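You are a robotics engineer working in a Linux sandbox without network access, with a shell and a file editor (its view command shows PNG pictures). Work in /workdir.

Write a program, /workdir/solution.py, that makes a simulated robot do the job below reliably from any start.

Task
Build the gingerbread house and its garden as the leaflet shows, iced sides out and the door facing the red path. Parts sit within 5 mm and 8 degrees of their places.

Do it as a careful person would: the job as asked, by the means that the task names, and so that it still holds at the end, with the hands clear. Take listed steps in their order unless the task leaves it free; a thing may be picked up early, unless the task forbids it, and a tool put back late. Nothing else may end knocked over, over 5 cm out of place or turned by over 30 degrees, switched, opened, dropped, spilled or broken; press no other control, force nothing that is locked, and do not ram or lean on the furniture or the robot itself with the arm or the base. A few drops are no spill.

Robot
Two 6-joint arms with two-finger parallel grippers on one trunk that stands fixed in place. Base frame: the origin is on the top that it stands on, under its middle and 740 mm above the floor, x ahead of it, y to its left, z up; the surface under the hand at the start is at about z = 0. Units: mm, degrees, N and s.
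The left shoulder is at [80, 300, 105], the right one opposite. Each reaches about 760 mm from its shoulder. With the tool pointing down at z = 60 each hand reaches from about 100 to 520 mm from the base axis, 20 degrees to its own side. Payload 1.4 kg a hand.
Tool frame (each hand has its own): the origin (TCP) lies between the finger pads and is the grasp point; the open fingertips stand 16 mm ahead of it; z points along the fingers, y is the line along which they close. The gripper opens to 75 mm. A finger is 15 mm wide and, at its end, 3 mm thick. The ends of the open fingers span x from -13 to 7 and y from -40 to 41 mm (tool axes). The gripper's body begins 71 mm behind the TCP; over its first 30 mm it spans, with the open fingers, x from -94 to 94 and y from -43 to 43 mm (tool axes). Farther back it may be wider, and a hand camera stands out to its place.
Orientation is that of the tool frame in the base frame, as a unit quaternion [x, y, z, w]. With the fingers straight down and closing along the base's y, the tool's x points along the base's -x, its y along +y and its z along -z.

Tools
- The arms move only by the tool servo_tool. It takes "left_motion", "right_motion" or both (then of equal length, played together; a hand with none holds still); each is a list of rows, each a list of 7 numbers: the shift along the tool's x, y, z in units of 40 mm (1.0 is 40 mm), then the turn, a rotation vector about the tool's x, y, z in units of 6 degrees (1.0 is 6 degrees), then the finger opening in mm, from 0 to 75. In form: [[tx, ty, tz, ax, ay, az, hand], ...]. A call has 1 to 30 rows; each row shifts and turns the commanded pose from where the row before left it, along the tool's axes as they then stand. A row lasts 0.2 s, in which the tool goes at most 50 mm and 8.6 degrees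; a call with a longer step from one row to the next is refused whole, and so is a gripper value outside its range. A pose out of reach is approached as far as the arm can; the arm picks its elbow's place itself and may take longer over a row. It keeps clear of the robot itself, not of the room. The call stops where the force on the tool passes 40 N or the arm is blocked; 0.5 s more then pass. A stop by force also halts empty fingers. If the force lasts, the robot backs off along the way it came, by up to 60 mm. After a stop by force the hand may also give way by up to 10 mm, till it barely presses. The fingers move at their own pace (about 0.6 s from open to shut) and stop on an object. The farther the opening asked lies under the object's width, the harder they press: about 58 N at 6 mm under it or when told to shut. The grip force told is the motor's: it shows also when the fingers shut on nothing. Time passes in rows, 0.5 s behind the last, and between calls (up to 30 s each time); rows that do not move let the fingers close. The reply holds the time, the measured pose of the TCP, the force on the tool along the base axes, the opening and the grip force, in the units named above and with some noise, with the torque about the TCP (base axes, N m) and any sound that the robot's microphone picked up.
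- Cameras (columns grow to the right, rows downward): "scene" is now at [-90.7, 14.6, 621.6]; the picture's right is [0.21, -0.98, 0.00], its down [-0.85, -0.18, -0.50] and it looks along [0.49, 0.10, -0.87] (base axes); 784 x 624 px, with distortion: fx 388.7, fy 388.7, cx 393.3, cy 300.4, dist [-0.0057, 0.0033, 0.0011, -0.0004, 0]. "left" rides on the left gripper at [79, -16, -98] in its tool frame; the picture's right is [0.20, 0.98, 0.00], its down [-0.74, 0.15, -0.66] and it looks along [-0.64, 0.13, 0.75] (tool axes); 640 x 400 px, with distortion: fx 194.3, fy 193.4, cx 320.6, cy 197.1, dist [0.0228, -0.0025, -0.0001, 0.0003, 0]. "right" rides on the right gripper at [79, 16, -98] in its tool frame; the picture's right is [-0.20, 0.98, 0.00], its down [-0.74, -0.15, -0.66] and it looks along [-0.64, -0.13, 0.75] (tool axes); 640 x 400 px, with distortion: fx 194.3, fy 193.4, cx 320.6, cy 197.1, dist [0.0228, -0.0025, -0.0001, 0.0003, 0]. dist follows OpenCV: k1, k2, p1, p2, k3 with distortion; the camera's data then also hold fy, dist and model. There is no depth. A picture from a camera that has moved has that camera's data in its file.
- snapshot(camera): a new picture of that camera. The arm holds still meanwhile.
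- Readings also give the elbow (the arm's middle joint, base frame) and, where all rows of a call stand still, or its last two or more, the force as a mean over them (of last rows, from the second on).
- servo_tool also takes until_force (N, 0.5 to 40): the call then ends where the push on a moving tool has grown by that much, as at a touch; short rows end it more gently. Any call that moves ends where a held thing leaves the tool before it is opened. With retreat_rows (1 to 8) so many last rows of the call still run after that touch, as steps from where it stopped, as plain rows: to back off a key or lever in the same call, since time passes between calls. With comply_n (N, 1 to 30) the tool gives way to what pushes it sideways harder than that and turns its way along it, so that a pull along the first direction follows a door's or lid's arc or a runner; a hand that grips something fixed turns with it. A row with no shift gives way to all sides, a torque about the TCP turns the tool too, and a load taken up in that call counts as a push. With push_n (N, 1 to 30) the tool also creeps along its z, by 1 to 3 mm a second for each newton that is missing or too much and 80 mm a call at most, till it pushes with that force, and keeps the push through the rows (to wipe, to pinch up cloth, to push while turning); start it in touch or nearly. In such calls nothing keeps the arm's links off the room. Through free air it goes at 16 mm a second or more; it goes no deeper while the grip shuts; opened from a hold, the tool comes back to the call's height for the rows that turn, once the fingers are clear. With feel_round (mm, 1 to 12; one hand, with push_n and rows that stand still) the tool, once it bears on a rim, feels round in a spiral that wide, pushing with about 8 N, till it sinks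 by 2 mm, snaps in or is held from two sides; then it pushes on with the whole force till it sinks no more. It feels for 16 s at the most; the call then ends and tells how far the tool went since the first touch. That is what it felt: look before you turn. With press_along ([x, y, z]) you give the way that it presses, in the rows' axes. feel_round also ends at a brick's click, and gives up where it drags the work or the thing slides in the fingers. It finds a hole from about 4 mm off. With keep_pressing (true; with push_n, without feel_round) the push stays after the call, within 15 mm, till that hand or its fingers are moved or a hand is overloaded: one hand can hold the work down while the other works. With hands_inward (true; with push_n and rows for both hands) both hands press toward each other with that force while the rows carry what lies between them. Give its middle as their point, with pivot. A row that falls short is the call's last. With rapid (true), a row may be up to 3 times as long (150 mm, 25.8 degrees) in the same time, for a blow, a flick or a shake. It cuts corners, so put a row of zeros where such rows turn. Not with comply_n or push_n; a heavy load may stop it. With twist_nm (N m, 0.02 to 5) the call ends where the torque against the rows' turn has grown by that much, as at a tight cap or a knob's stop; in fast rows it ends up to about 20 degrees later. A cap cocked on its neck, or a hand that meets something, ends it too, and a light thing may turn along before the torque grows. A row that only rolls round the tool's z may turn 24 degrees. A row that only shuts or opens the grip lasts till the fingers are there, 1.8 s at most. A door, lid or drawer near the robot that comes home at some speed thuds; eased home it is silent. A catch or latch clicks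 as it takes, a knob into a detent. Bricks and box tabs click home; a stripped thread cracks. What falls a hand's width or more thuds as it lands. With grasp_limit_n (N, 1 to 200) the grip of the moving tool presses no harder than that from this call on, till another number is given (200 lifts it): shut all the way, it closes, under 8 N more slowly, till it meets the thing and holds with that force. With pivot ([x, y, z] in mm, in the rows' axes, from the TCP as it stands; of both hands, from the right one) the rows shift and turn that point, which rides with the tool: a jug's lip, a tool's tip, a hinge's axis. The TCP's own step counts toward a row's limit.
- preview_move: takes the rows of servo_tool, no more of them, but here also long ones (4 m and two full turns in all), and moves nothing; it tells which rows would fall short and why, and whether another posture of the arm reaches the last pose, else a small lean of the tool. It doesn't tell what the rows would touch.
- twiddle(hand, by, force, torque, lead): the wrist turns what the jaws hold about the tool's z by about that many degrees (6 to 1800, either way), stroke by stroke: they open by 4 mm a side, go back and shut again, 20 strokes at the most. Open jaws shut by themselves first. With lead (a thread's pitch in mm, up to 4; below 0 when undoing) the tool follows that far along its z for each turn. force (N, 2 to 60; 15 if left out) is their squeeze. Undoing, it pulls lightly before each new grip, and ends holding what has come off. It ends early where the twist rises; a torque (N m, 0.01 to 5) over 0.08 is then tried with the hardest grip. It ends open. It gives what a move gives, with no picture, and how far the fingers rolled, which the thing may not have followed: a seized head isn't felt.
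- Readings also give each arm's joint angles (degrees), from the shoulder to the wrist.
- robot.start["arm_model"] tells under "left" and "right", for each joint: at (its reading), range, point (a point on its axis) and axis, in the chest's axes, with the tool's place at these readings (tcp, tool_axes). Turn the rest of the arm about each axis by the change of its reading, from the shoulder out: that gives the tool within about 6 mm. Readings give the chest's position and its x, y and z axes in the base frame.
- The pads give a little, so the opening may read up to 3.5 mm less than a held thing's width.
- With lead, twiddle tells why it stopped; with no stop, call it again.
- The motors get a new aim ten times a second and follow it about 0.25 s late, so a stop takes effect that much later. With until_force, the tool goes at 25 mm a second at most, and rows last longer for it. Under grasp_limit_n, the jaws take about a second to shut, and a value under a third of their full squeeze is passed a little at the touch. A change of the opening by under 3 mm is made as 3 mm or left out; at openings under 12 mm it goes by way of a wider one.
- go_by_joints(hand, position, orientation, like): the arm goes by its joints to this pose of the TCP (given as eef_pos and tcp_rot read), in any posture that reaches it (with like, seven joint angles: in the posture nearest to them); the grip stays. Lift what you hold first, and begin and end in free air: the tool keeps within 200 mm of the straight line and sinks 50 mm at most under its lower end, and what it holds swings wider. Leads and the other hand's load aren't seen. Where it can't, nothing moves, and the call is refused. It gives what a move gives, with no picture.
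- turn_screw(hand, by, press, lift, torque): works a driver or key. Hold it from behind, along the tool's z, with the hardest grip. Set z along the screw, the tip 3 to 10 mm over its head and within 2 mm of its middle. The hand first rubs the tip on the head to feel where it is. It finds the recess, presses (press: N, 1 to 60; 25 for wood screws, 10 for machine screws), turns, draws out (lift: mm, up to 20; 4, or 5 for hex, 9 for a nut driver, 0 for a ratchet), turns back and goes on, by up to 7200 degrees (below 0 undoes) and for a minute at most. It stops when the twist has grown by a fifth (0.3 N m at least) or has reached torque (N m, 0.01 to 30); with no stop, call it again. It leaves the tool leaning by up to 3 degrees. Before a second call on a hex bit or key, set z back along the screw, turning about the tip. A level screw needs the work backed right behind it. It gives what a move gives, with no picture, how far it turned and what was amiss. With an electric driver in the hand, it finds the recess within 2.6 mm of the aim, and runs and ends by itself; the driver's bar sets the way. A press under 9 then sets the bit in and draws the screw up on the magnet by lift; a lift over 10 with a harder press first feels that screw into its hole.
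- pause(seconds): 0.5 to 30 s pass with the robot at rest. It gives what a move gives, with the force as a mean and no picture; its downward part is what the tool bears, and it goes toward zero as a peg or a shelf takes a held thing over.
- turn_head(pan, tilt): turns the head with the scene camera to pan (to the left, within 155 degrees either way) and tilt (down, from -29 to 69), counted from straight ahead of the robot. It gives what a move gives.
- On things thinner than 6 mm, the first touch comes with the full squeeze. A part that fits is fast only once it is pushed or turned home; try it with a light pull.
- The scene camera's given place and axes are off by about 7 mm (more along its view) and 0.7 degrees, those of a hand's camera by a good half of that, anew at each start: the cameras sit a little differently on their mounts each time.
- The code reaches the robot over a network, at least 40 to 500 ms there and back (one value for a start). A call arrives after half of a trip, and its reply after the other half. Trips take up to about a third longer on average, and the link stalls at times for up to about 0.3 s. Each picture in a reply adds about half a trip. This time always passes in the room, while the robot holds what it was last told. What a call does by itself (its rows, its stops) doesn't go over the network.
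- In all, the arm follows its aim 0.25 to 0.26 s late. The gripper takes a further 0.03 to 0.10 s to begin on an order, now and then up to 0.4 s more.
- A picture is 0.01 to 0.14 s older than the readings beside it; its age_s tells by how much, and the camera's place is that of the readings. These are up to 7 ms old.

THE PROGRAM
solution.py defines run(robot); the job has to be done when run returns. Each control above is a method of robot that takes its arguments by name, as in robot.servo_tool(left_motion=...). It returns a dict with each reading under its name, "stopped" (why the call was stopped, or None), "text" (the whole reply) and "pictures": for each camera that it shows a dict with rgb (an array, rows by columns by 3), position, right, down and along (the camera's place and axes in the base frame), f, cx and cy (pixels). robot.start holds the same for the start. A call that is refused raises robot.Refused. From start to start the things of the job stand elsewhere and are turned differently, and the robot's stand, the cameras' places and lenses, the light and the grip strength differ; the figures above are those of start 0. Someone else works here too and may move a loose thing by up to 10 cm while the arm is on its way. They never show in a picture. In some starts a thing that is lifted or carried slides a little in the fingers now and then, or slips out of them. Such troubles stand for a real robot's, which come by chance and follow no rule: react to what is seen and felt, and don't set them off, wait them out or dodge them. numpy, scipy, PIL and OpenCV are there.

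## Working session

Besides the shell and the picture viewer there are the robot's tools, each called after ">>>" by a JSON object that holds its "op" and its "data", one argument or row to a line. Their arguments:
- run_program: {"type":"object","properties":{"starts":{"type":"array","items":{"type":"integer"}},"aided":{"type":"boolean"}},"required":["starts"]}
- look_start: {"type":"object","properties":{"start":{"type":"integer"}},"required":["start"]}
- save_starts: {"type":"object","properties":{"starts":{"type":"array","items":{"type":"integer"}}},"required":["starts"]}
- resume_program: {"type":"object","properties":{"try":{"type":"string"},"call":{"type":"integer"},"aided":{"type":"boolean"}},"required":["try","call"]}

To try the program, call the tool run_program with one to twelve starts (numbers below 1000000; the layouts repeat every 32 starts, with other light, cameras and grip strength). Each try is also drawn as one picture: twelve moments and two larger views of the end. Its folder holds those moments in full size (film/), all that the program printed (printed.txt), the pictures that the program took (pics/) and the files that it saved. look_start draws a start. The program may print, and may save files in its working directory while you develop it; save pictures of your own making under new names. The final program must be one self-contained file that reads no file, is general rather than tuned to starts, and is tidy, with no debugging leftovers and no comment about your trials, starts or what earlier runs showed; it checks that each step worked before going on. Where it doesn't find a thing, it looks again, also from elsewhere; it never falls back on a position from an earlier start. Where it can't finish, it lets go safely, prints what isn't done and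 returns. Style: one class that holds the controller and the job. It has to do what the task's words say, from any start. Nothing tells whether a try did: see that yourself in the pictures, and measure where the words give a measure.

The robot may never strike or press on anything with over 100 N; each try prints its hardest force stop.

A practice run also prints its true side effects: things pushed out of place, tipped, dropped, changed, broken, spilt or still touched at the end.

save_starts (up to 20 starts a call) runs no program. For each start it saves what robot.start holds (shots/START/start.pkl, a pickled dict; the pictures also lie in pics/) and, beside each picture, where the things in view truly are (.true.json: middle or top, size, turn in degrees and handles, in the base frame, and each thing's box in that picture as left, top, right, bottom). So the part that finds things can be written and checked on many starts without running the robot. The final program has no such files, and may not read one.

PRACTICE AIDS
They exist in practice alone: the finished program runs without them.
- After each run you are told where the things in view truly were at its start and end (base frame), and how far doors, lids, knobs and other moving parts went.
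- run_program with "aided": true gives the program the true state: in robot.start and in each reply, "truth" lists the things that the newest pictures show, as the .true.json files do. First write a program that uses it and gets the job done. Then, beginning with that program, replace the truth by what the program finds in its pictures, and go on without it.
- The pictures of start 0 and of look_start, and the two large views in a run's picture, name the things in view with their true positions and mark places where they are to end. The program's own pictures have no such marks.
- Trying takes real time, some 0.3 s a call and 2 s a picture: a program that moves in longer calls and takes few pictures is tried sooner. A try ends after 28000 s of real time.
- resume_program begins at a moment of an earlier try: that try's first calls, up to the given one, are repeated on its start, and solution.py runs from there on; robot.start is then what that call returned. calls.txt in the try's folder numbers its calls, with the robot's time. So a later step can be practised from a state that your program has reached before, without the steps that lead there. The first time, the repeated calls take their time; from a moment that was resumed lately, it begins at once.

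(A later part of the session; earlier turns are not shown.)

>>> {"op": "run_program", "data": {
  "starts": [33,35,41,45,32,34,36,39,40,42],
  "aided": true
}}

```text
start 33: the program ran to its end; ended at 4445 s after 2001 calls; force stops 1, the hardest at 42 N; side effects: ginger roof0 is still touched; picture: runs/021_start33/film.png
truly, at the start (base frame, mm): snow board middle [308.0, 167.0, 9.0], turned -93.0 degrees; front gable middle [416.0, 550.0, 68.0], turned -3.0 degrees; side wall middle [409.0, 424.0, 40.0], turned -3.0 degrees; roof panel middle [236.0, 312.0, 30.0], turned -133.0 degrees; lower tree half middle [457.0, -39.0, 39.0], turned 0.0 degrees; upper tree half middle [457.0, -167.0, 45.0], turned 0.0 degrees; garden fence middle [381.0, -39.0, 27.0], turned 0.0 degrees; back gable middle [412.0, 488.0, 68.0], turned -3.0 degrees; side wall middle [405.0, 360.0, 40.0], turned -3.0 degrees; roof panel middle [216.0, 613.0, 26.0], turned -135.0 degrees; lower tree half middle [457.0, -103.0, 39.0], turned 0.0 degrees; upper tree half middle [457.0, -231.0, 45.0], turned 0.0 degrees; garden fence middle [381.0, -103.0, 27.0], turned 0.0 degrees; gingerbread man middle [381.0, -167.0, 37.0], turned 0.0 degrees; candy stick middle [235.0, -135.0, 26.0], turned -90.0 degrees; red lollipop middle [427.0, -279.0, 16.0], turned -35.0 degrees
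truly, at the end (base frame, mm): snow board middle [308.0, 167.0, 9.0], turned -93.0 degrees; front gable middle [277.0, 170.0, 70.0], turned -93.0 degrees; roof panel middle [331.0, 115.0, 126.0], turned 87.0 degrees; lower tree half middle [457.0, -39.0, 39.0], turned 0.0 degrees; upper tree half middle [457.0, -167.0, 45.0], turned 0.0 degrees; garden fence middle [381.0, -39.0, 27.0], turned 0.0 degrees; back gable middle [397.0, 162.0, 70.0], turned 87.0 degrees; side wall middle [334.0, 113.0, 42.0], turned -4.0 degrees; roof panel middle [340.0, 209.0, 108.0], turned 87.0 degrees; lower tree half middle [457.0, -103.0, 39.0], turned 0.0 degrees; upper tree half middle [457.0, -231.0, 45.0], turned 0.0 degrees; garden fence middle [381.0, -103.0, 27.0], turned 0.0 degrees; gingerbread man middle [381.0, -167.0, 37.0], turned 0.0 degrees; candy stick middle [235.0, -135.0, 26.0], turned -90.0 degrees; red lollipop middle [314.0, 253.0, 26.0], turned 12.0 degrees; orange lollipop middle [393.0, 269.0, 40.0], turned -94.0 degrees
LOG /workdir/logs/31005118_9456
ir/dev/house.py", line 1102, in take_view
    picture = self.robot.snapshot(camera=camera.name)["pictures"][camera.name]
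              ~~~~~~~~~~~~~~~~~~~^^^^^^^^^^^^^^^^^^^^
  File "/workdir/dev/spy.py", line 40, in call
    if s.n>s.limit: raise Abort()
                    ^^^^^^^^^^^^^
spy.Abort

EMPTY ['red lollipop', 'right roof panel', 'candy stick', 'left lower tree half', 'right lower tree half', 'left upper tree half', 'right upper tree half', 'left fence', 'right fence', 'gingerbread man'] real 5998

start 35: the program ran to its end; ended at 3566 s after 2001 calls; force stops 0; side effects: none; picture: runs/021_start35/film.png
truly, at the start (base frame, mm): snow board middle [345.0, 160.0, 9.0], turned -90.0 degrees; front gable middle [408.0, 548.0, 68.0], turned 3.0 degrees; side wall middle [414.0, 421.0, 40.0], turned 3.0 degrees; roof panel middle [391.0, 87.0, 31.0], turned 176.0 degrees; lower tree half middle [457.0, -39.0, 39.0], turned 0.0 degrees; upper tree half middle [457.0, -167.0, 45.0], turned 0.0 degrees; garden fence middle [381.0, -39.0, 27.0], turned 0.0 degrees; back gable middle [411.0, 485.0, 68.0], turned 3.0 degrees; side wall middle [417.0, 357.0, 40.0], turned 3.0 degrees; roof panel middle [224.0, 536.0, 29.0], turned -100.0 degrees; lower tree half middle [457.0, -103.0, 39.0], turned 0.0 degrees; upper tree half middle [457.0, -231.0, 45.0], turned 0.0 degrees; garden fence middle [381.0, -103.0, 27.0], turned 0.0 degrees; gingerbread man middle [381.0, -167.0, 37.0], turned 0.0 degrees; candy stick middle [235.0, -135.0, 26.0], turned -90.0 degrees; red lollipop middle [553.0, -143.0, 8.0], turned 130.0 degrees
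truly, at the end (base frame, mm): snow board middle [345.0, 160.0, 9.0], turned -90.0 degrees; front gable middle [312.0, 161.0, 70.0], turned -90.0 degrees; side wall middle [374.0, 213.0, 42.0], turned -180.0 degrees; roof panel middle [373.0, 118.0, 108.0], turned -90.0 degrees; lower tree half middle [293.0, 265.0, 41.0], turned -90.0 degrees; upper tree half middle [294.0, 264.0, 59.0], turned 0.0 degrees; garden fence middle [255.0, 212.0, 29.0], turned -90.0 degrees; back gable middle [433.0, 161.0, 70.0], turned 90.0 degrees; side wall middle [374.0, 108.0, 42.0], turned 0.0 degrees; roof panel middle [374.0, 204.0, 108.0], turned -90.0 degrees; lower tree half middle [293.0, 55.0, 41.0], turned 90.0 degrees; upper tree half middle [293.0, 55.0, 59.0], turned 0.0 degrees; garden fence middle [255.0, 107.0, 29.0], turned 90.0 degrees; gingerbread man middle [255.0, 160.0, 39.0], turned 89.0 degrees; red lollipop middle [363.0, 265.0, 40.0], turned 170.0 degrees; orange lollipop middle [423.0, 265.0, 40.0], turned 32.0 degrees
LOG /workdir/logs/31005140_9508
ir/dev/house.py", line 1102, in take_view
    picture = self.robot.snapshot(camera=camera.name)["pictures"][camera.name]
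              ~~~~~~~~~~~~~~~~~~~^^^^^^^^^^^^^^^^^^^^
  File "/workdir/dev/spy.py", line 40, in call
    if s.n>s.limit: raise Abort()
                    ^^^^^^^^^^^^^
spy.Abort

EMPTY ['back gable'] real 5411

start 41: the program ran to its end; ended at 2374 s after 1244 calls; force stops 0; side effects: none; picture: runs/021_start41/film.png
truly, at the start (base frame, mm): snow board middle [330.0, 153.0, 9.0], turned -88.0 degrees; front gable middle [423.0, 558.0, 68.0], turned 2.0 degrees; side wall middle [427.0, 432.0, 40.0], turned 2.0 degrees; roof panel middle [226.0, 179.0, 31.0], turned 148.0 degrees; lower tree half middle [457.0, -39.0, 39.0], turned 0.0 degrees; upper tree half middle [457.0, -167.0, 45.0], turned 0.0 degrees; garden fence middle [381.0, -39.0, 27.0], turned 0.0 degrees; back gable middle [425.0, 496.0, 68.0], turned 2.0 degrees; side wall middle [429.0, 368.0, 40.0], turned 2.0 degrees; roof panel middle [181.0, 482.0, 27.0], turned -77.0 degrees; lower tree half middle [457.0, -103.0, 39.0], turned 0.0 degrees; upper tree half middle [457.0, -231.0, 45.0], turned 0.0 degrees; garden fence middle [381.0, -103.0, 27.0], turned 0.0 degrees; gingerbread man middle [381.0, -167.0, 37.0], turned 0.0 degrees; candy stick middle [235.0, -135.0, 26.0], turned -90.0 degrees; red lollipop middle [182.0, -147.0, 16.0], turned -136.0 degrees
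truly, at the end (base frame, mm): snow board middle [330.0, 153.0, 9.0], turned -88.0 degrees; front gable middle [297.0, 153.0, 70.0], turned -88.0 degrees; roof panel middle [360.0, 112.0, 108.0], turned 92.0 degrees; lower tree half middle [276.0, 257.0, 41.0], turned -88.0 degrees; upper tree half middle [277.0, 257.0, 59.0], turned 1.0 degrees; garden fence middle [239.0, 203.0, 29.0], turned -89.0 degrees; back gable middle [418.0, 156.0, 70.0], turned 92.0 degrees; side wall middle [360.0, 102.0, 42.0], turned 2.0 degrees; roof panel middle [357.0, 197.0, 108.0], turned -88.0 degrees; lower tree half middle [280.0, 46.0, 41.0], turned 91.0 degrees; upper tree half middle [279.0, 45.0, 59.0], turned 2.0 degrees; garden fence middle [241.0, 99.0, 29.0], turned 92.0 degrees; gingerbread man middle [240.0, 150.0, 39.0], turned 91.0 degrees; candy stick middle [359.0, 155.0, 140.0], turned 2.0 degrees; red lollipop middle [348.0, 262.0, 40.0], turned 133.0 degrees; orange lollipop middle [403.0, 263.0, 40.0], turned 22.0 degrees
LOG /workdir/logs/31005138_9486
The house and its garden are built.
EMPTY [] real 3359

start 45: the program ran to its end; ended at 2224 s after 1206 calls; force stops 0; side effects: none; picture: runs/021_start45/film.png
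truly, at the start (base frame, mm): snow board middle [348.0, -148.0, 9.0], turned -90.0 degrees; front gable middle [389.0, 260.0, 68.0], turned 6.0 degrees; side wall middle [402.0, 134.0, 40.0], turned 6.0 degrees; roof panel middle [167.0, 9.0, 27.0], turned 135.0 degrees; lower tree half middle [457.0, -339.0, 39.0], turned 0.0 degrees; upper tree half middle [457.0, -467.0, 45.0], turned 0.0 degrees; garden fence middle [381.0, -339.0, 27.0], turned 0.0 degrees; back gable middle [395.0, 197.0, 68.0], turned 6.0 degrees; side wall middle [409.0, 70.0, 40.0], turned 6.0 degrees; roof panel middle [205.0, 306.0, 24.0], turned -29.0 degrees; lower tree half middle [457.0, -403.0, 39.0], turned 0.0 degrees; upper tree half middle [457.0, -531.0, 45.0], turned 0.0 degrees; garden fence middle [381.0, -403.0, 27.0], turned 0.0 degrees; gingerbread man middle [381.0, -467.0, 37.0], turned 0.0 degrees; candy stick middle [235.0, -435.0, 26.0], turned -90.0 degrees; red lollipop middle [408.0, -642.0, 8.0], turned 38.0 degrees
truly, at the end (base frame, mm): snow board middle [348.0, -148.0, 9.0], turned -90.0 degrees; front gable middle [316.0, -147.0, 70.0], turned -89.0 degrees; side wall middle [376.0, -95.0, 42.0], turned -179.0 degrees; roof panel middle [377.0, -189.0, 108.0], turned -90.0 degrees; lower tree half middle [296.0, -41.0, 41.0], turned 90.0 degrees; upper tree half middle [296.0, -42.0, 59.0], turned 0.0 degrees; garden fence middle [258.0, -96.0, 29.0], turned 91.0 degrees; back gable middle [436.0, -146.0, 70.0], turned 91.0 degrees; roof panel middle [377.0, -103.0, 108.0], turned -89.0 degrees; lower tree half middle [297.0, -253.0, 41.0], turned 91.0 degrees; upper tree half middle [297.0, -253.0, 59.0], turned 1.0 degrees; garden fence middle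 [258.0, -201.0, 29.0], turned 90.0 degrees; gingerbread man middle [259.0, -149.0, 39.0], turned 91.0 degrees; candy stick middle [378.0, -146.0, 140.0], turned 0.0 degrees; red lollipop middle [366.0, -40.0, 40.0], turned 108.0 degrees; orange lollipop middle [422.0, -39.0, 40.0], turned 142.0 degrees
LOG /workdir/logs/31005158_9527
The house and its garden are built.
EMPTY [] real 3251

start 32: the program ran to its end; ended at 3460 s after 1807 calls; force stops 0; side effects: ginger roof1 is still touched; picture: runs/021_start32/film.png
truly, at the start (base frame, mm): snow board middle [360.0, 160.0, 9.0], turned -88.0 degrees; front gable middle [387.0, 574.0, 68.0], turned 3.0 degrees; side wall middle [394.0, 448.0, 40.0], turned 3.0 degrees; roof panel middle [220.0, 268.0, 26.0], turned -75.0 degrees; lower tree half middle [457.0, -39.0, 39.0], turned 0.0 degrees; upper tree half middle [457.0, -167.0, 45.0], turned 0.0 degrees; garden fence middle [381.0, -39.0, 27.0], turned 0.0 degrees; back gable middle [391.0, 512.0, 68.0], turned 3.0 degrees; side wall middle [398.0, 384.0, 40.0], turned 3.0 degrees; roof panel middle [261.0, 616.0, 26.0], turned -175.0 degrees; lower tree half middle [457.0, -103.0, 39.0], turned 0.0 degrees; upper tree half middle [457.0, -231.0, 45.0], turned 0.0 degrees; garden fence middle [381.0, -103.0, 27.0], turned 0.0 degrees; gingerbread man middle [381.0, -167.0, 37.0], turned 0.0 degrees; candy stick middle [235.0, -135.0, 26.0], turned -90.0 degrees; red lollipop middle [171.0, -137.0, 8.0], turned 142.0 degrees
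truly, at the end (base frame, mm): snow board middle [360.0, 159.0, 9.0], turned -88.0 degrees; front gable middle [327.0, 157.0, 70.0], turned -88.0 degrees; side wall middle [385.0, 211.0, 42.0], turned -178.0 degrees; roof panel middle [287.0, 419.0, 29.0], turned 103.0 degrees; lower tree half middle [457.0, -39.0, 39.0], turned 0.0 degrees; upper tree half middle [457.0, -167.0, 45.0], turned 0.0 degrees; garden fence middle [381.0, -39.0, 27.0], turned 0.0 degrees; back gable middle [447.0, 161.0, 70.0], turned 92.0 degrees; side wall middle [390.0, 108.0, 42.0], turned 2.0 degrees; roof panel middle [125.0, 74.0, 34.0], turned 135.0 degrees; lower tree half middle [457.0, -103.0, 39.0], turned 0.0 degrees; upper tree half middle [457.0, -231.0, 45.0], turned 0.0 degrees; garden fence middle [381.0, -103.0, 27.0], turned 0.0 degrees; gingerbread man middle [381.0, -167.0, 37.0], turned 0.0 degrees; candy stick middle [235.0, -135.0, 26.0], turned -90.0 degrees; red lollipop middle [373.0, 265.0, 40.0], turned 171.0 degrees
LOG /workdir/logs/31005158_9523
^^^^^^^^^^^^^^^^^^^^^^^^^^^^^^^^^^^^^^^^^^^
  File "/workdir/dev/house.py", line 2009, in put_down
    self.note_setback(part, trouble)
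    ~~~~~~~~~~~~~~~~~^^^^^^^^^^^^^^^
  File "/workdir/dev/spy.py", line 76, in note_setback
    if s.most<0: raise Abort()
                 ^^^^^^^^^^^^^
spy.Abort

EMPTY ['left roof panel', 'right roof panel', 'candy stick', 'left lower tree half', 'right lower tree half', 'left upper tree half', 'right upper tree half', 'left fence', 'right fence', 'gingerbread man'] real 5405

start 34: the program ran to its end; ended at 2439 s after 1239 calls; force stops 0; side effects: none; picture: runs/021_start34/film.png
truly, at the start (base frame, mm): snow board middle [327.0, -120.0, 9.0], turned -92.0 degrees; front gable middle [426.0, 266.0, 68.0], turned -2.0 degrees; side wall middle [421.0, 140.0, 40.0], turned -2.0 degrees; roof panel middle [161.0, 89.0, 25.0], turned 31.0 degrees; lower tree half middle [457.0, -339.0, 39.0], turned 0.0 degrees; upper tree half middle [457.0, -467.0, 45.0], turned 0.0 degrees; garden fence middle [381.0, -339.0, 27.0], turned 0.0 degrees; back gable middle [424.0, 204.0, 68.0], turned -2.0 degrees; side wall middle [419.0, 76.0, 40.0], turned -2.0 degrees; roof panel middle [234.0, 312.0, 28.0], turned 178.0 degrees; lower tree half middle [457.0, -403.0, 39.0], turned 0.0 degrees; upper tree half middle [457.0, -531.0, 45.0], turned 0.0 degrees; garden fence middle [381.0, -403.0, 27.0], turned 0.0 degrees; gingerbread man middle [381.0, -467.0, 37.0], turned 0.0 degrees; candy stick middle [235.0, -435.0, 26.0], turned -90.0 degrees; red lollipop middle [490.0, -634.0, 8.0], turned 140.0 degrees
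truly, at the end (base frame, mm): snow board middle [327.0, -120.0, 9.0], turned -92.0 degrees; front gable middle [295.0, -119.0, 70.0], turned -92.0 degrees; roof panel middle [354.0, -164.0, 108.0], turned 88.0 degrees; lower tree half middle [279.0, -11.0, 41.0], turned 88.0 degrees; upper tree half middle [279.0, -11.0, 59.0], turned -2.0 degrees; garden fence middle [239.0, -65.0, 29.0], turned 88.0 degrees; back gable middle [415.0, -123.0, 70.0], turned 88.0 degrees; roof panel middle [357.0, -78.0, 108.0], turned 88.0 degrees; lower tree half middle [271.0, -225.0, 41.0], turned 88.0 degrees; upper tree half middle [271.0, -225.0, 59.0], turned -2.0 degrees; garden fence middle [235.0, -170.0, 29.0], turned 88.0 degrees; gingerbread man middle [237.0, -117.0, 39.0], turned 88.0 degrees; candy stick middle [355.0, -121.0, 140.0], turned -2.0 degrees; red lollipop middle [351.0, -13.0, 40.0], turned 71.0 degrees; orange lollipop middle [406.0, -14.0, 40.0], turned 33.0 degrees; yellow gumdrop middle [327.0, -229.0, 21.0], turned -34.0 degrees
LOG /workdir/logs/31005118_9448
The house and its garden are built.
EMPTY [] real 3498

start 36: the program ran to its end; ended at 3909 s after 1930 calls; force stops 0; side effects: none; picture: runs/021_start36/film.png
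truly, at the start (base frame, mm): snow board middle [353.0, -136.0, 9.0], turned -90.0 degrees; front gable middle [402.0, 274.0, 68.0], turned -4.0 degrees; side wall middle [392.0, 147.0, 40.0], turned -4.0 degrees; roof panel middle [243.0, -95.0, 30.0], turned 76.0 degrees; lower tree half middle [457.0, -339.0, 39.0], turned 0.0 degrees; upper tree half middle [457.0, -467.0, 45.0], turned 0.0 degrees; garden fence middle [381.0, -339.0, 27.0], turned 0.0 degrees; back gable middle [397.0, 211.0, 68.0], turned -4.0 degrees; side wall middle [387.0, 84.0, 40.0], turned -4.0 degrees; roof panel middle [249.0, 255.0, 29.0], turned -94.0 degrees; lower tree half middle [457.0, -403.0, 39.0], turned 0.0 degrees; upper tree half middle [457.0, -531.0, 45.0], turned 0.0 degrees; garden fence middle [381.0, -403.0, 27.0], turned 0.0 degrees; gingerbread man middle [381.0, -467.0, 37.0], turned 0.0 degrees; candy stick middle [235.0, -435.0, 26.0], turned -90.0 degrees; red lollipop middle [343.0, -648.0, 8.0], turned 87.0 degrees
truly, at the end (base frame, mm): snow board middle [353.0, -136.0, 9.0], turned -90.0 degrees; front gable middle [320.0, -135.0, 70.0], turned -90.0 degrees; side wall middle [381.0, -84.0, 42.0], turned 180.0 degrees; roof panel middle [380.0, -178.0, 108.0], turned 90.0 degrees; lower tree half middle [302.0, -29.0, 41.0], turned 90.0 degrees; upper tree half middle [301.0, -28.0, 59.0], turned 0.0 degrees; garden fence middle [263.0, -83.0, 29.0], turned 90.0 degrees; back gable middle [439.0, -135.0, 70.0], turned 89.0 degrees; roof panel middle [380.0, -92.0, 108.0], turned -90.0 degrees; lower tree half middle [300.0, -242.0, 41.0], turned 90.0 degrees; upper tree half middle [299.0, -242.0, 59.0], turned 0.0 degrees; garden fence middle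 [262.0, -188.0, 29.0], turned 90.0 degrees; gingerbread man middle [263.0, -135.0, 39.0], turned 88.0 degrees; candy stick middle [379.0, -135.0, 140.0], turned 0.0 degrees; red lollipop middle [377.0, -28.0, 40.0], turned 15.0 degrees; orange lollipop middle [428.0, -28.0, 40.0], turned 66.0 degrees
LOG /workdir/logs/31005119_9472
The house and its garden are built.
EMPTY [] real 5795

start 39: the program ran to its end; ended at 1391 s after 594 calls; force stops 1, the hardest at 40 N; side effects: none; picture: runs/021_start39/film.png
truly, at the start (base frame, mm): snow board middle [341.0, 159.0, 9.0], turned -85.0 degrees; front gable middle [406.0, 562.0, 68.0], turned -7.0 degrees; side wall middle [391.0, 436.0, 40.0], turned -7.0 degrees; roof panel middle [293.0, 148.0, 31.0], turned 127.0 degrees; lower tree half middle [457.0, -39.0, 39.0], turned 0.0 degrees; upper tree half middle [457.0, -167.0, 45.0], turned 0.0 degrees; garden fence middle [381.0, -39.0, 27.0], turned 0.0 degrees; back gable middle [398.0, 500.0, 68.0], turned -7.0 degrees; side wall middle [383.0, 373.0, 40.0], turned -7.0 degrees; roof panel middle [229.0, 643.0, 25.0], turned -3.0 degrees; lower tree half middle [457.0, -103.0, 39.0], turned 0.0 degrees; upper tree half middle [457.0, -231.0, 45.0], turned 0.0 degrees; garden fence middle [381.0, -103.0, 27.0], turned 0.0 degrees; gingerbread man middle [381.0, -167.0, 37.0], turned 0.0 degrees; candy stick middle [235.0, -135.0, 26.0], turned -90.0 degrees; red lollipop middle [113.0, 7.0, 8.0], turned -85.0 degrees
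truly, at the end (base frame, mm): snow board middle [340.0, 159.0, 9.0], turned -85.0 degrees; front gable middle [307.0, 157.0, 70.0], turned -85.0 degrees; side wall middle [363.0, 212.0, 42.0], turned -176.0 degrees; roof panel middle [130.0, 85.0, 13.0], turned 9.0 degrees; back gable middle [427.0, 165.0, 70.0], turned 95.0 degrees; side wall middle [372.0, 108.0, 42.0], turned 5.0 degrees; roof panel middle [229.0, 643.0, 25.0], turned -3.0 degrees; garden fence middle [381.0, -103.0, 27.0], turned 0.0 degrees; candy stick middle [235.0, -135.0, 26.0], turned -90.0 degrees; red lollipop middle [89.0, -2.0, 8.0], turned -89.0 degrees; orange lollipop middle [410.0, 272.0, 40.0], turned -83.0 degrees; purple gumdrop middle [305.0, -103.0, 31.0], turned 0.0 degrees; green gumdrop middle [305.0, -167.0, 31.0], turned 0.0 degrees; gingerbread house left board middle [310.0, 478.0, 8.0], turned -97.0 degrees; gingerbread house right board middle [345.0, -135.0, 12.0], turned -90.0 degrees
LOG /workdir/logs/31005139_9500
ild
    self.fill(due[0])
    ~~~~~~~~~^^^^^^^^
  File "/workdir/dev/house.py", line 2091, in fill
    self.note_setback(part, trouble)
    ~~~~~~~~~~~~~~~~~^^^^^^^^^^^^^^^
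  File "/workdir/dev/spy.py", line 76, in note_setback
    if s.most<0: raise Abort()
                 ^^^^^^^^^^^^^
spy.Abort

EMPTY ['red lollipop', 'green gumdrop', 'purple gumdrop', 'yellow gumdrop', 'left roof panel', 'right roof panel', 'candy stick', 'left lower tree half', 'right lower tree half', 'left upper tree half', 'right upper tree half', 'left fence', 'right fence', 'gingerbread man'] real 2088

start 40: the program ran to its end; ended at 3511 s after 2001 calls; force stops 1, the hardest at 45 N; side effects: ginger roof1 is still touched; picture: runs/021_start40/film.png
truly, at the start (base frame, mm): snow board middle [337.0, 169.0, 9.0], turned -90.0 degrees; front gable middle [425.0, 561.0, 68.0], turned -5.0 degrees; side wall middle [414.0, 434.0, 40.0], turned -5.0 degrees; roof panel middle [330.0, 227.0, 31.0], turned -163.0 degrees; lower tree half middle [457.0, -39.0, 39.0], turned 0.0 degrees; upper tree half middle [457.0, -167.0, 45.0], turned 0.0 degrees; garden fence middle [381.0, -39.0, 27.0], turned 0.0 degrees; back gable middle [419.0, 498.0, 68.0], turned -5.0 degrees; side wall middle [408.0, 371.0, 40.0], turned -5.0 degrees; roof panel middle [167.0, 522.0, 25.0], turned -163.0 degrees; lower tree half middle [457.0, -103.0, 39.0], turned 0.0 degrees; upper tree half middle [457.0, -231.0, 45.0], turned 0.0 degrees; garden fence middle [381.0, -103.0, 27.0], turned 0.0 degrees; gingerbread man middle [381.0, -167.0, 37.0], turned 0.0 degrees; candy stick middle [235.0, -135.0, 26.0], turned -90.0 degrees; red lollipop middle [327.0, -276.0, 16.0], turned 37.0 degrees
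truly, at the end (base frame, mm): snow board middle [337.0, 169.0, 9.0], turned -90.0 degrees; front gable middle [304.0, 168.0, 70.0], turned -90.0 degrees; side wall middle [366.0, 221.0, 42.0], turned 180.0 degrees; roof panel middle [141.0, 67.0, 13.0], turned -164.0 degrees; lower tree half middle [457.0, -39.0, 39.0], turned 0.0 degrees; upper tree half middle [457.0, -167.0, 45.0], turned 0.0 degrees; garden fence middle [381.0, -39.0, 27.0], turned 0.0 degrees; back gable middle [425.0, 169.0, 70.0], turned 90.0 degrees; side wall middle [365.0, 118.0, 42.0], turned 0.0 degrees; roof panel middle [366.0, 223.0, 119.0], turned 90.0 degrees; lower tree half middle [457.0, -103.0, 39.0], turned 0.0 degrees; upper tree half middle [457.0, -231.0, 45.0], turned 0.0 degrees; garden fence middle [381.0, -103.0, 27.0], turned 0.0 degrees; gingerbread man middle [381.0, -167.0, 37.0], turned 0.0 degrees; candy stick middle [235.0, -135.0, 26.0], turned -90.0 degrees; red lollipop middle [358.0, 277.0, 40.0], turned 72.0 degrees
LOG /workdir/logs/31005138_9492
ir/dev/house.py", line 1102, in take_view
    picture = self.robot.snapshot(camera=camera.name)["pictures"][camera.name]
              ~~~~~~~~~~~~~~~~~~~^^^^^^^^^^^^^^^^^^^^
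  File "/workdir/dev/spy.py", line 40, in call
    if s.n>s.limit: raise Abort()
                    ^^^^^^^^^^^^^
spy.Abort

EMPTY ['left roof panel', 'right roof panel', 'candy stick', 'left lower tree half', 'right lower tree half', 'left upper tree half', 'right upper tree half', 'left fence', 'right fence', 'gingerbread man'] real 5165

start 42: the program ran to its end; ended at 2713 s after 1530 calls; force stops 2, the hardest at 54 N; side effects: none; picture: runs/021_start42/film.png
truly, at the start (base frame, mm): snow board middle [339.0, 171.0, 9.0], turned -103.0 degrees; front gable middle [401.0, 570.0, 68.0], turned -2.0 degrees; side wall middle [397.0, 443.0, 40.0], turned -2.0 degrees; roof panel middle [231.0, 152.0, 31.0], turned -153.0 degrees; lower tree half middle [457.0, -39.0, 39.0], turned 0.0 degrees; upper tree half middle [457.0, -167.0, 45.0], turned 0.0 degrees; garden fence middle [381.0, -39.0, 27.0], turned 0.0 degrees; back gable middle [399.0, 507.0, 68.0], turned -2.0 degrees; side wall middle [394.0, 379.0, 40.0], turned -2.0 degrees; roof panel middle [206.0, 601.0, 29.0], turned -154.0 degrees; lower tree half middle [457.0, -103.0, 39.0], turned 0.0 degrees; upper tree half middle [457.0, -231.0, 45.0], turned 0.0 degrees; garden fence middle [381.0, -103.0, 27.0], turned 0.0 degrees; gingerbread man middle [381.0, -167.0, 37.0], turned 0.0 degrees; candy stick middle [235.0, -135.0, 26.0], turned -90.0 degrees; red lollipop middle [577.0, -153.0, 8.0], turned 81.0 degrees
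truly, at the end (base frame, mm): snow board middle [340.0, 171.0, 9.0], turned -103.0 degrees; front gable middle [309.0, 179.0, 70.0], turned -103.0 degrees; side wall middle [379.0, 215.0, 42.0], turned 167.0 degrees; roof panel middle [138.0, 81.0, 13.0], turned -150.0 degrees; lower tree half middle [457.0, -39.0, 39.0], turned 0.0 degrees; upper tree half middle [457.0, -167.0, 45.0], turned 0.0 degrees; garden fence middle [381.0, -39.0, 27.0], turned 0.0 degrees; back gable middle [425.0, 150.0, 70.0], turned 77.0 degrees; side wall middle [356.0, 114.0, 42.0], turned -14.0 degrees; roof panel middle [206.0, 601.0, 29.0], turned -154.0 degrees; lower tree half middle [457.0, -103.0, 39.0], turned 0.0 degrees; upper tree half middle [457.0, -231.0, 45.0], turned 0.0 degrees; garden fence middle [381.0, -103.0, 27.0], turned 0.0 degrees; gingerbread man middle [381.0, -167.0, 37.0], turned 0.0 degrees; candy stick middle [235.0, -135.0, 26.0], turned -90.0 degrees; red lollipop middle [386.0, 268.0, 40.0], turned 95.0 degrees
LOG /workdir/logs/31005119_9468
ild
    self.fill(due[0])
    ~~~~~~~~~^^^^^^^^
  File "/workdir/dev/house.py", line 2091, in fill
    self.note_setback(part, trouble)
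    ~~~~~~~~~~~~~~~~~^^^^^^^^^^^^^^^
  File "/workdir/dev/spy.py", line 76, in note_setback
    if s.most<0: raise Abort()
                 ^^^^^^^^^^^^^
spy.Abort

EMPTY ['green gumdrop', 'purple gumdrop', 'yellow gumdrop', 'left roof panel', 'right roof panel', 'candy stick', 'left lower tree half', 'right lower tree half', 'left upper tree half', 'right upper tree half', 'left fence', 'right fence', 'gingerbread man'] real 4208
```

```bash
cd /workdir; cd dev; cat ev.sh lg.sh; for l in 9456 9508 9523; do echo == $l; ./ev.sh $l; done
```

```text
#!/bin/bash
# ev.sh logid [from to]: events
d=$(ls -d /workdir/logs/*$1* | tail -1)
grep -E "^[0-9]" $d/log.txt | awk -v a=${2:-0} -v b=${3:-99999} '$1+0>=a && $1+0<=b' | grep -vE " MOVE | plan " | sed -E 's/ t[0-9]+//; s/ +/ /g; s/\[ /[/g; s/ \]/]/g; s/TROUBLE (the )?/!/; s/PUT .* > /+/' | ( [ -z "$V" ] && sed -E 's/^([0-9]+ \+.*) \[.*/\1/' || cat ) | awk '{n=$1; $1=""; if($0==p){c++} else {if(c)printf "x%d",c+1; printf "; %s%s",n,$0; c=0}; p=$0} END{if(c)printf "x%d",c+1; print ""}'
#!/bin/bash
# lg.sh logdir from to : compact log
d=$(ls -d /workdir/logs/*$1* | tail -1)
awk -v a=$2 -v b=$3 '$1+0>=a && $1+0<=b' $d/log.txt | grep -v " jaws True" | sed -E 's/ +/ /g; s/ sd \[.*//; s/ play//; s/\[ /[/g; s/ \]/]/g' | tr -d "'" | cut -c1-140
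== 9456
; 93 +table; 94 gone roof [232.6 304.5 33.2]; 140 +back gable; 171 +left wall; 199 +right wall; 228 +back gable; 257 +front gable; 291 +tablex7; 669 !orange lollipop does not sit in its place; 718 +table; 791 +orange lollipopx2; 860 +table; 873 HEMMED left 13x3; 875 !left arm would meet the robot; 882 HEMMED left 13x2; 883 !no clear way for the left arm; 890 HEMMED left 14x2; 891 !no clear way for the left arm; 1075 !red lollipop does not go in; 1091 +table; 1176 !left arm stopped: stopped in row 3 (left hand): the force on the tool passed its limit at 42 N (the readings are from after the stop); the commanded pose is now the measured one; 1192 +table; 1343 !left arm cannot reach that farx2; 1369 +table; 1487 +red lollipopx2; 1616 !red lollipop does not sit in its place; 1658 +tablex2; 1776 !red lollipop does not sit in its place; 1807 +green gumdrop; 1836 +purple gumdrop; 1873 +yellow gumdrop; 1923 +left roof panel; 2001 END real 5998 cpu 498
== 9508
; 92 +tablex2; 185 +front gable; 214 +left wall; 243 +right wall; 272 +back gable; 301 +front gable; 334 +table; 392 +orange lollipop; 414 !fingers missed the red lollipop; 446 +table; 492 +red lollipop; 520 +green gumdrop; 547 +purple gumdrop; 620 +yellow gumdrop; 812 !roof does not go in; 823 +table; 1021 !roof does not go in; 1037 +table; 1199 +left roof panel; 1383 !roof does not go in; 1400 +table; 1478 +right roof panel; 1502 +candy stick; 1530 +left lower tree half; 1558 +right lower tree half; 1584 +left upper tree half; 1610 +right upper tree half; 1660 +left fence; 1689 +right fence; 1733 +gingerbread man; 1733 CHECK; 1757 !back gable does not sit in its place; 1787 !back gable is not where it was seenx3; 1915 !cannot find the back gablex2; 2001 END real 5411 cpu 472
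== 9523
; 103 !roof does not go inx3; 155 +table; 182 +back gable; 206 +left wall; 235 +right wall; 264 +front gable; 289 +back gable; 336 +front gable; 369 +table; 386 !left arm stopped: a pose was out of reach; 439 +orange lollipopx2; 510 +table; 580 +red lollipop; 673 !red lollipop does not sit in its place; 704 +table; 781 +red lollipopx2; 846 +green gumdrop; 880 +purple gumdrop; 926 +yellow gumdrop; 1128 !roof does not go in; 1144 +table; 1349 !roof does not go in; 1350 gone roof [179.6 69.1 49.7]; 1364 +table; 1578 !roof does not go in; 1595 +table; 1798 !roof does not go in; 1803 !left arm stopped: a pose was out of reach; 1805 HEMMED left -7x3; 1807 !left arm would meet the robot; 1807 END real 5405 cpu 468
```

```bash
cd /workdir/dev; for l in 9500 9492 9468; do echo == $l; ./ev.sh $l; done
```

```text
== 9500
; 92 !left arm stopped: stopped in row 10 (left hand): the force on the tool passed its limit at 40 N (the readings are from after the stop); the commanded pose is now the measured one; 119 +table; 160 +back gable; 184 +left wall; 211 +right wall; 239 +back gable; 268 +front gable; 305 +table; 399 !orange lollipop does not sit in its place; 445 !left arm cannot reach that far; 461 +table; 528 +orange lollipop; 547 !left arm stopped: a pose was out of reach; 553 !no way to take the red lollipop to its placex2; 558 gone yellow gumdrop [495. -84. 37.1]; 567 !no way to take the red lollipop to its place; 568 gone yellow gumdrop [499.1 -84.7 33.3]; 577 !no way to take the red lollipop to its place; 584 HEMMED left -12x3; 586 !left arm would meet the robot; 590 !no way to take the red lollipop to its placex2; 594 END real 2088 cpu 325
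== 9492
; 94 +table; 144 +back gable; 173 +left wall; 201 +right wall; 227 +back gable; 255 +front gable; 289 +table; 438 !left arm cannot reach that far; 450 +table; 451 gone red lollipop [319.2 -284.1 13.5]; 523 +orange lollipop; 570 !orange lollipop does not sit in its place; 577 gone orange lollipop [409.8 281. 42.2]; 638 !left arm cannot reach that far; 651 +table; 771 +orange lollipop; 808 +table; 959 !red lollipop does not sit in its place; 999 +table; 1147 !left arm stopped: stopped in row 8 (left hand): the force on the tool passed its limit at 45 N (the readings are from after the stop); the commanded pose is now the measured one; 1164 +table; 1232 +red lollipop; 1246 !left arm cannot reach that farx2; 1280 +table; 1401 !red lollipop does not sit in its place; 1444 +table; 1520 !red lollipop does not sit in its place; 1567 +red lollipopx2; 1775 !green gumdrop does not sit in its place; 1811 +green gumdrop; 1839 +purple gumdrop; 1878 +yellow gumdrop; 2001 END real 5165 cpu 562
== 9468
; 89 +table; 176 +front gable; 204 +left wall; 228 +right wall; 253 +back gable; 281 +front gable; 319 +table; 431 +orange lollipop; 447 !right arm cannot reach that farx2; 473 +table; 496 HEMMED left 19; 497 HEMMED left 18; 679 !red lollipop does not go in; 696 +table; 826 !left arm stopped: stopped in row 2 (left hand): the force on the tool passed its limit at 54 N (the readings are from after the stop); the commanded pose is now the measured one; 843 +table; 869 HEMMED left 21; 870 HEMMED left 20; 943 !red lollipop does not sit in its place; 978 +table; 1092 !left arm stopped: stopped in row 4 (left hand): the force on the tool passed its limit at 49 N (the readings are from after the stop); the commanded pose is now the measured one; 1107 +table; 1228 !left arm cannot reach that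 far; 1245 +table; 1252 !red lollipop is not where it was seen; 1380 !left arm cannot reach that far; 1396 +table; 1441 !left arm cannot reach that far; 1454 +table; 1514 +red lollipop; 1530 !green gumdrop does not sit in its place; 1530 END real 4208 cpu 390
```

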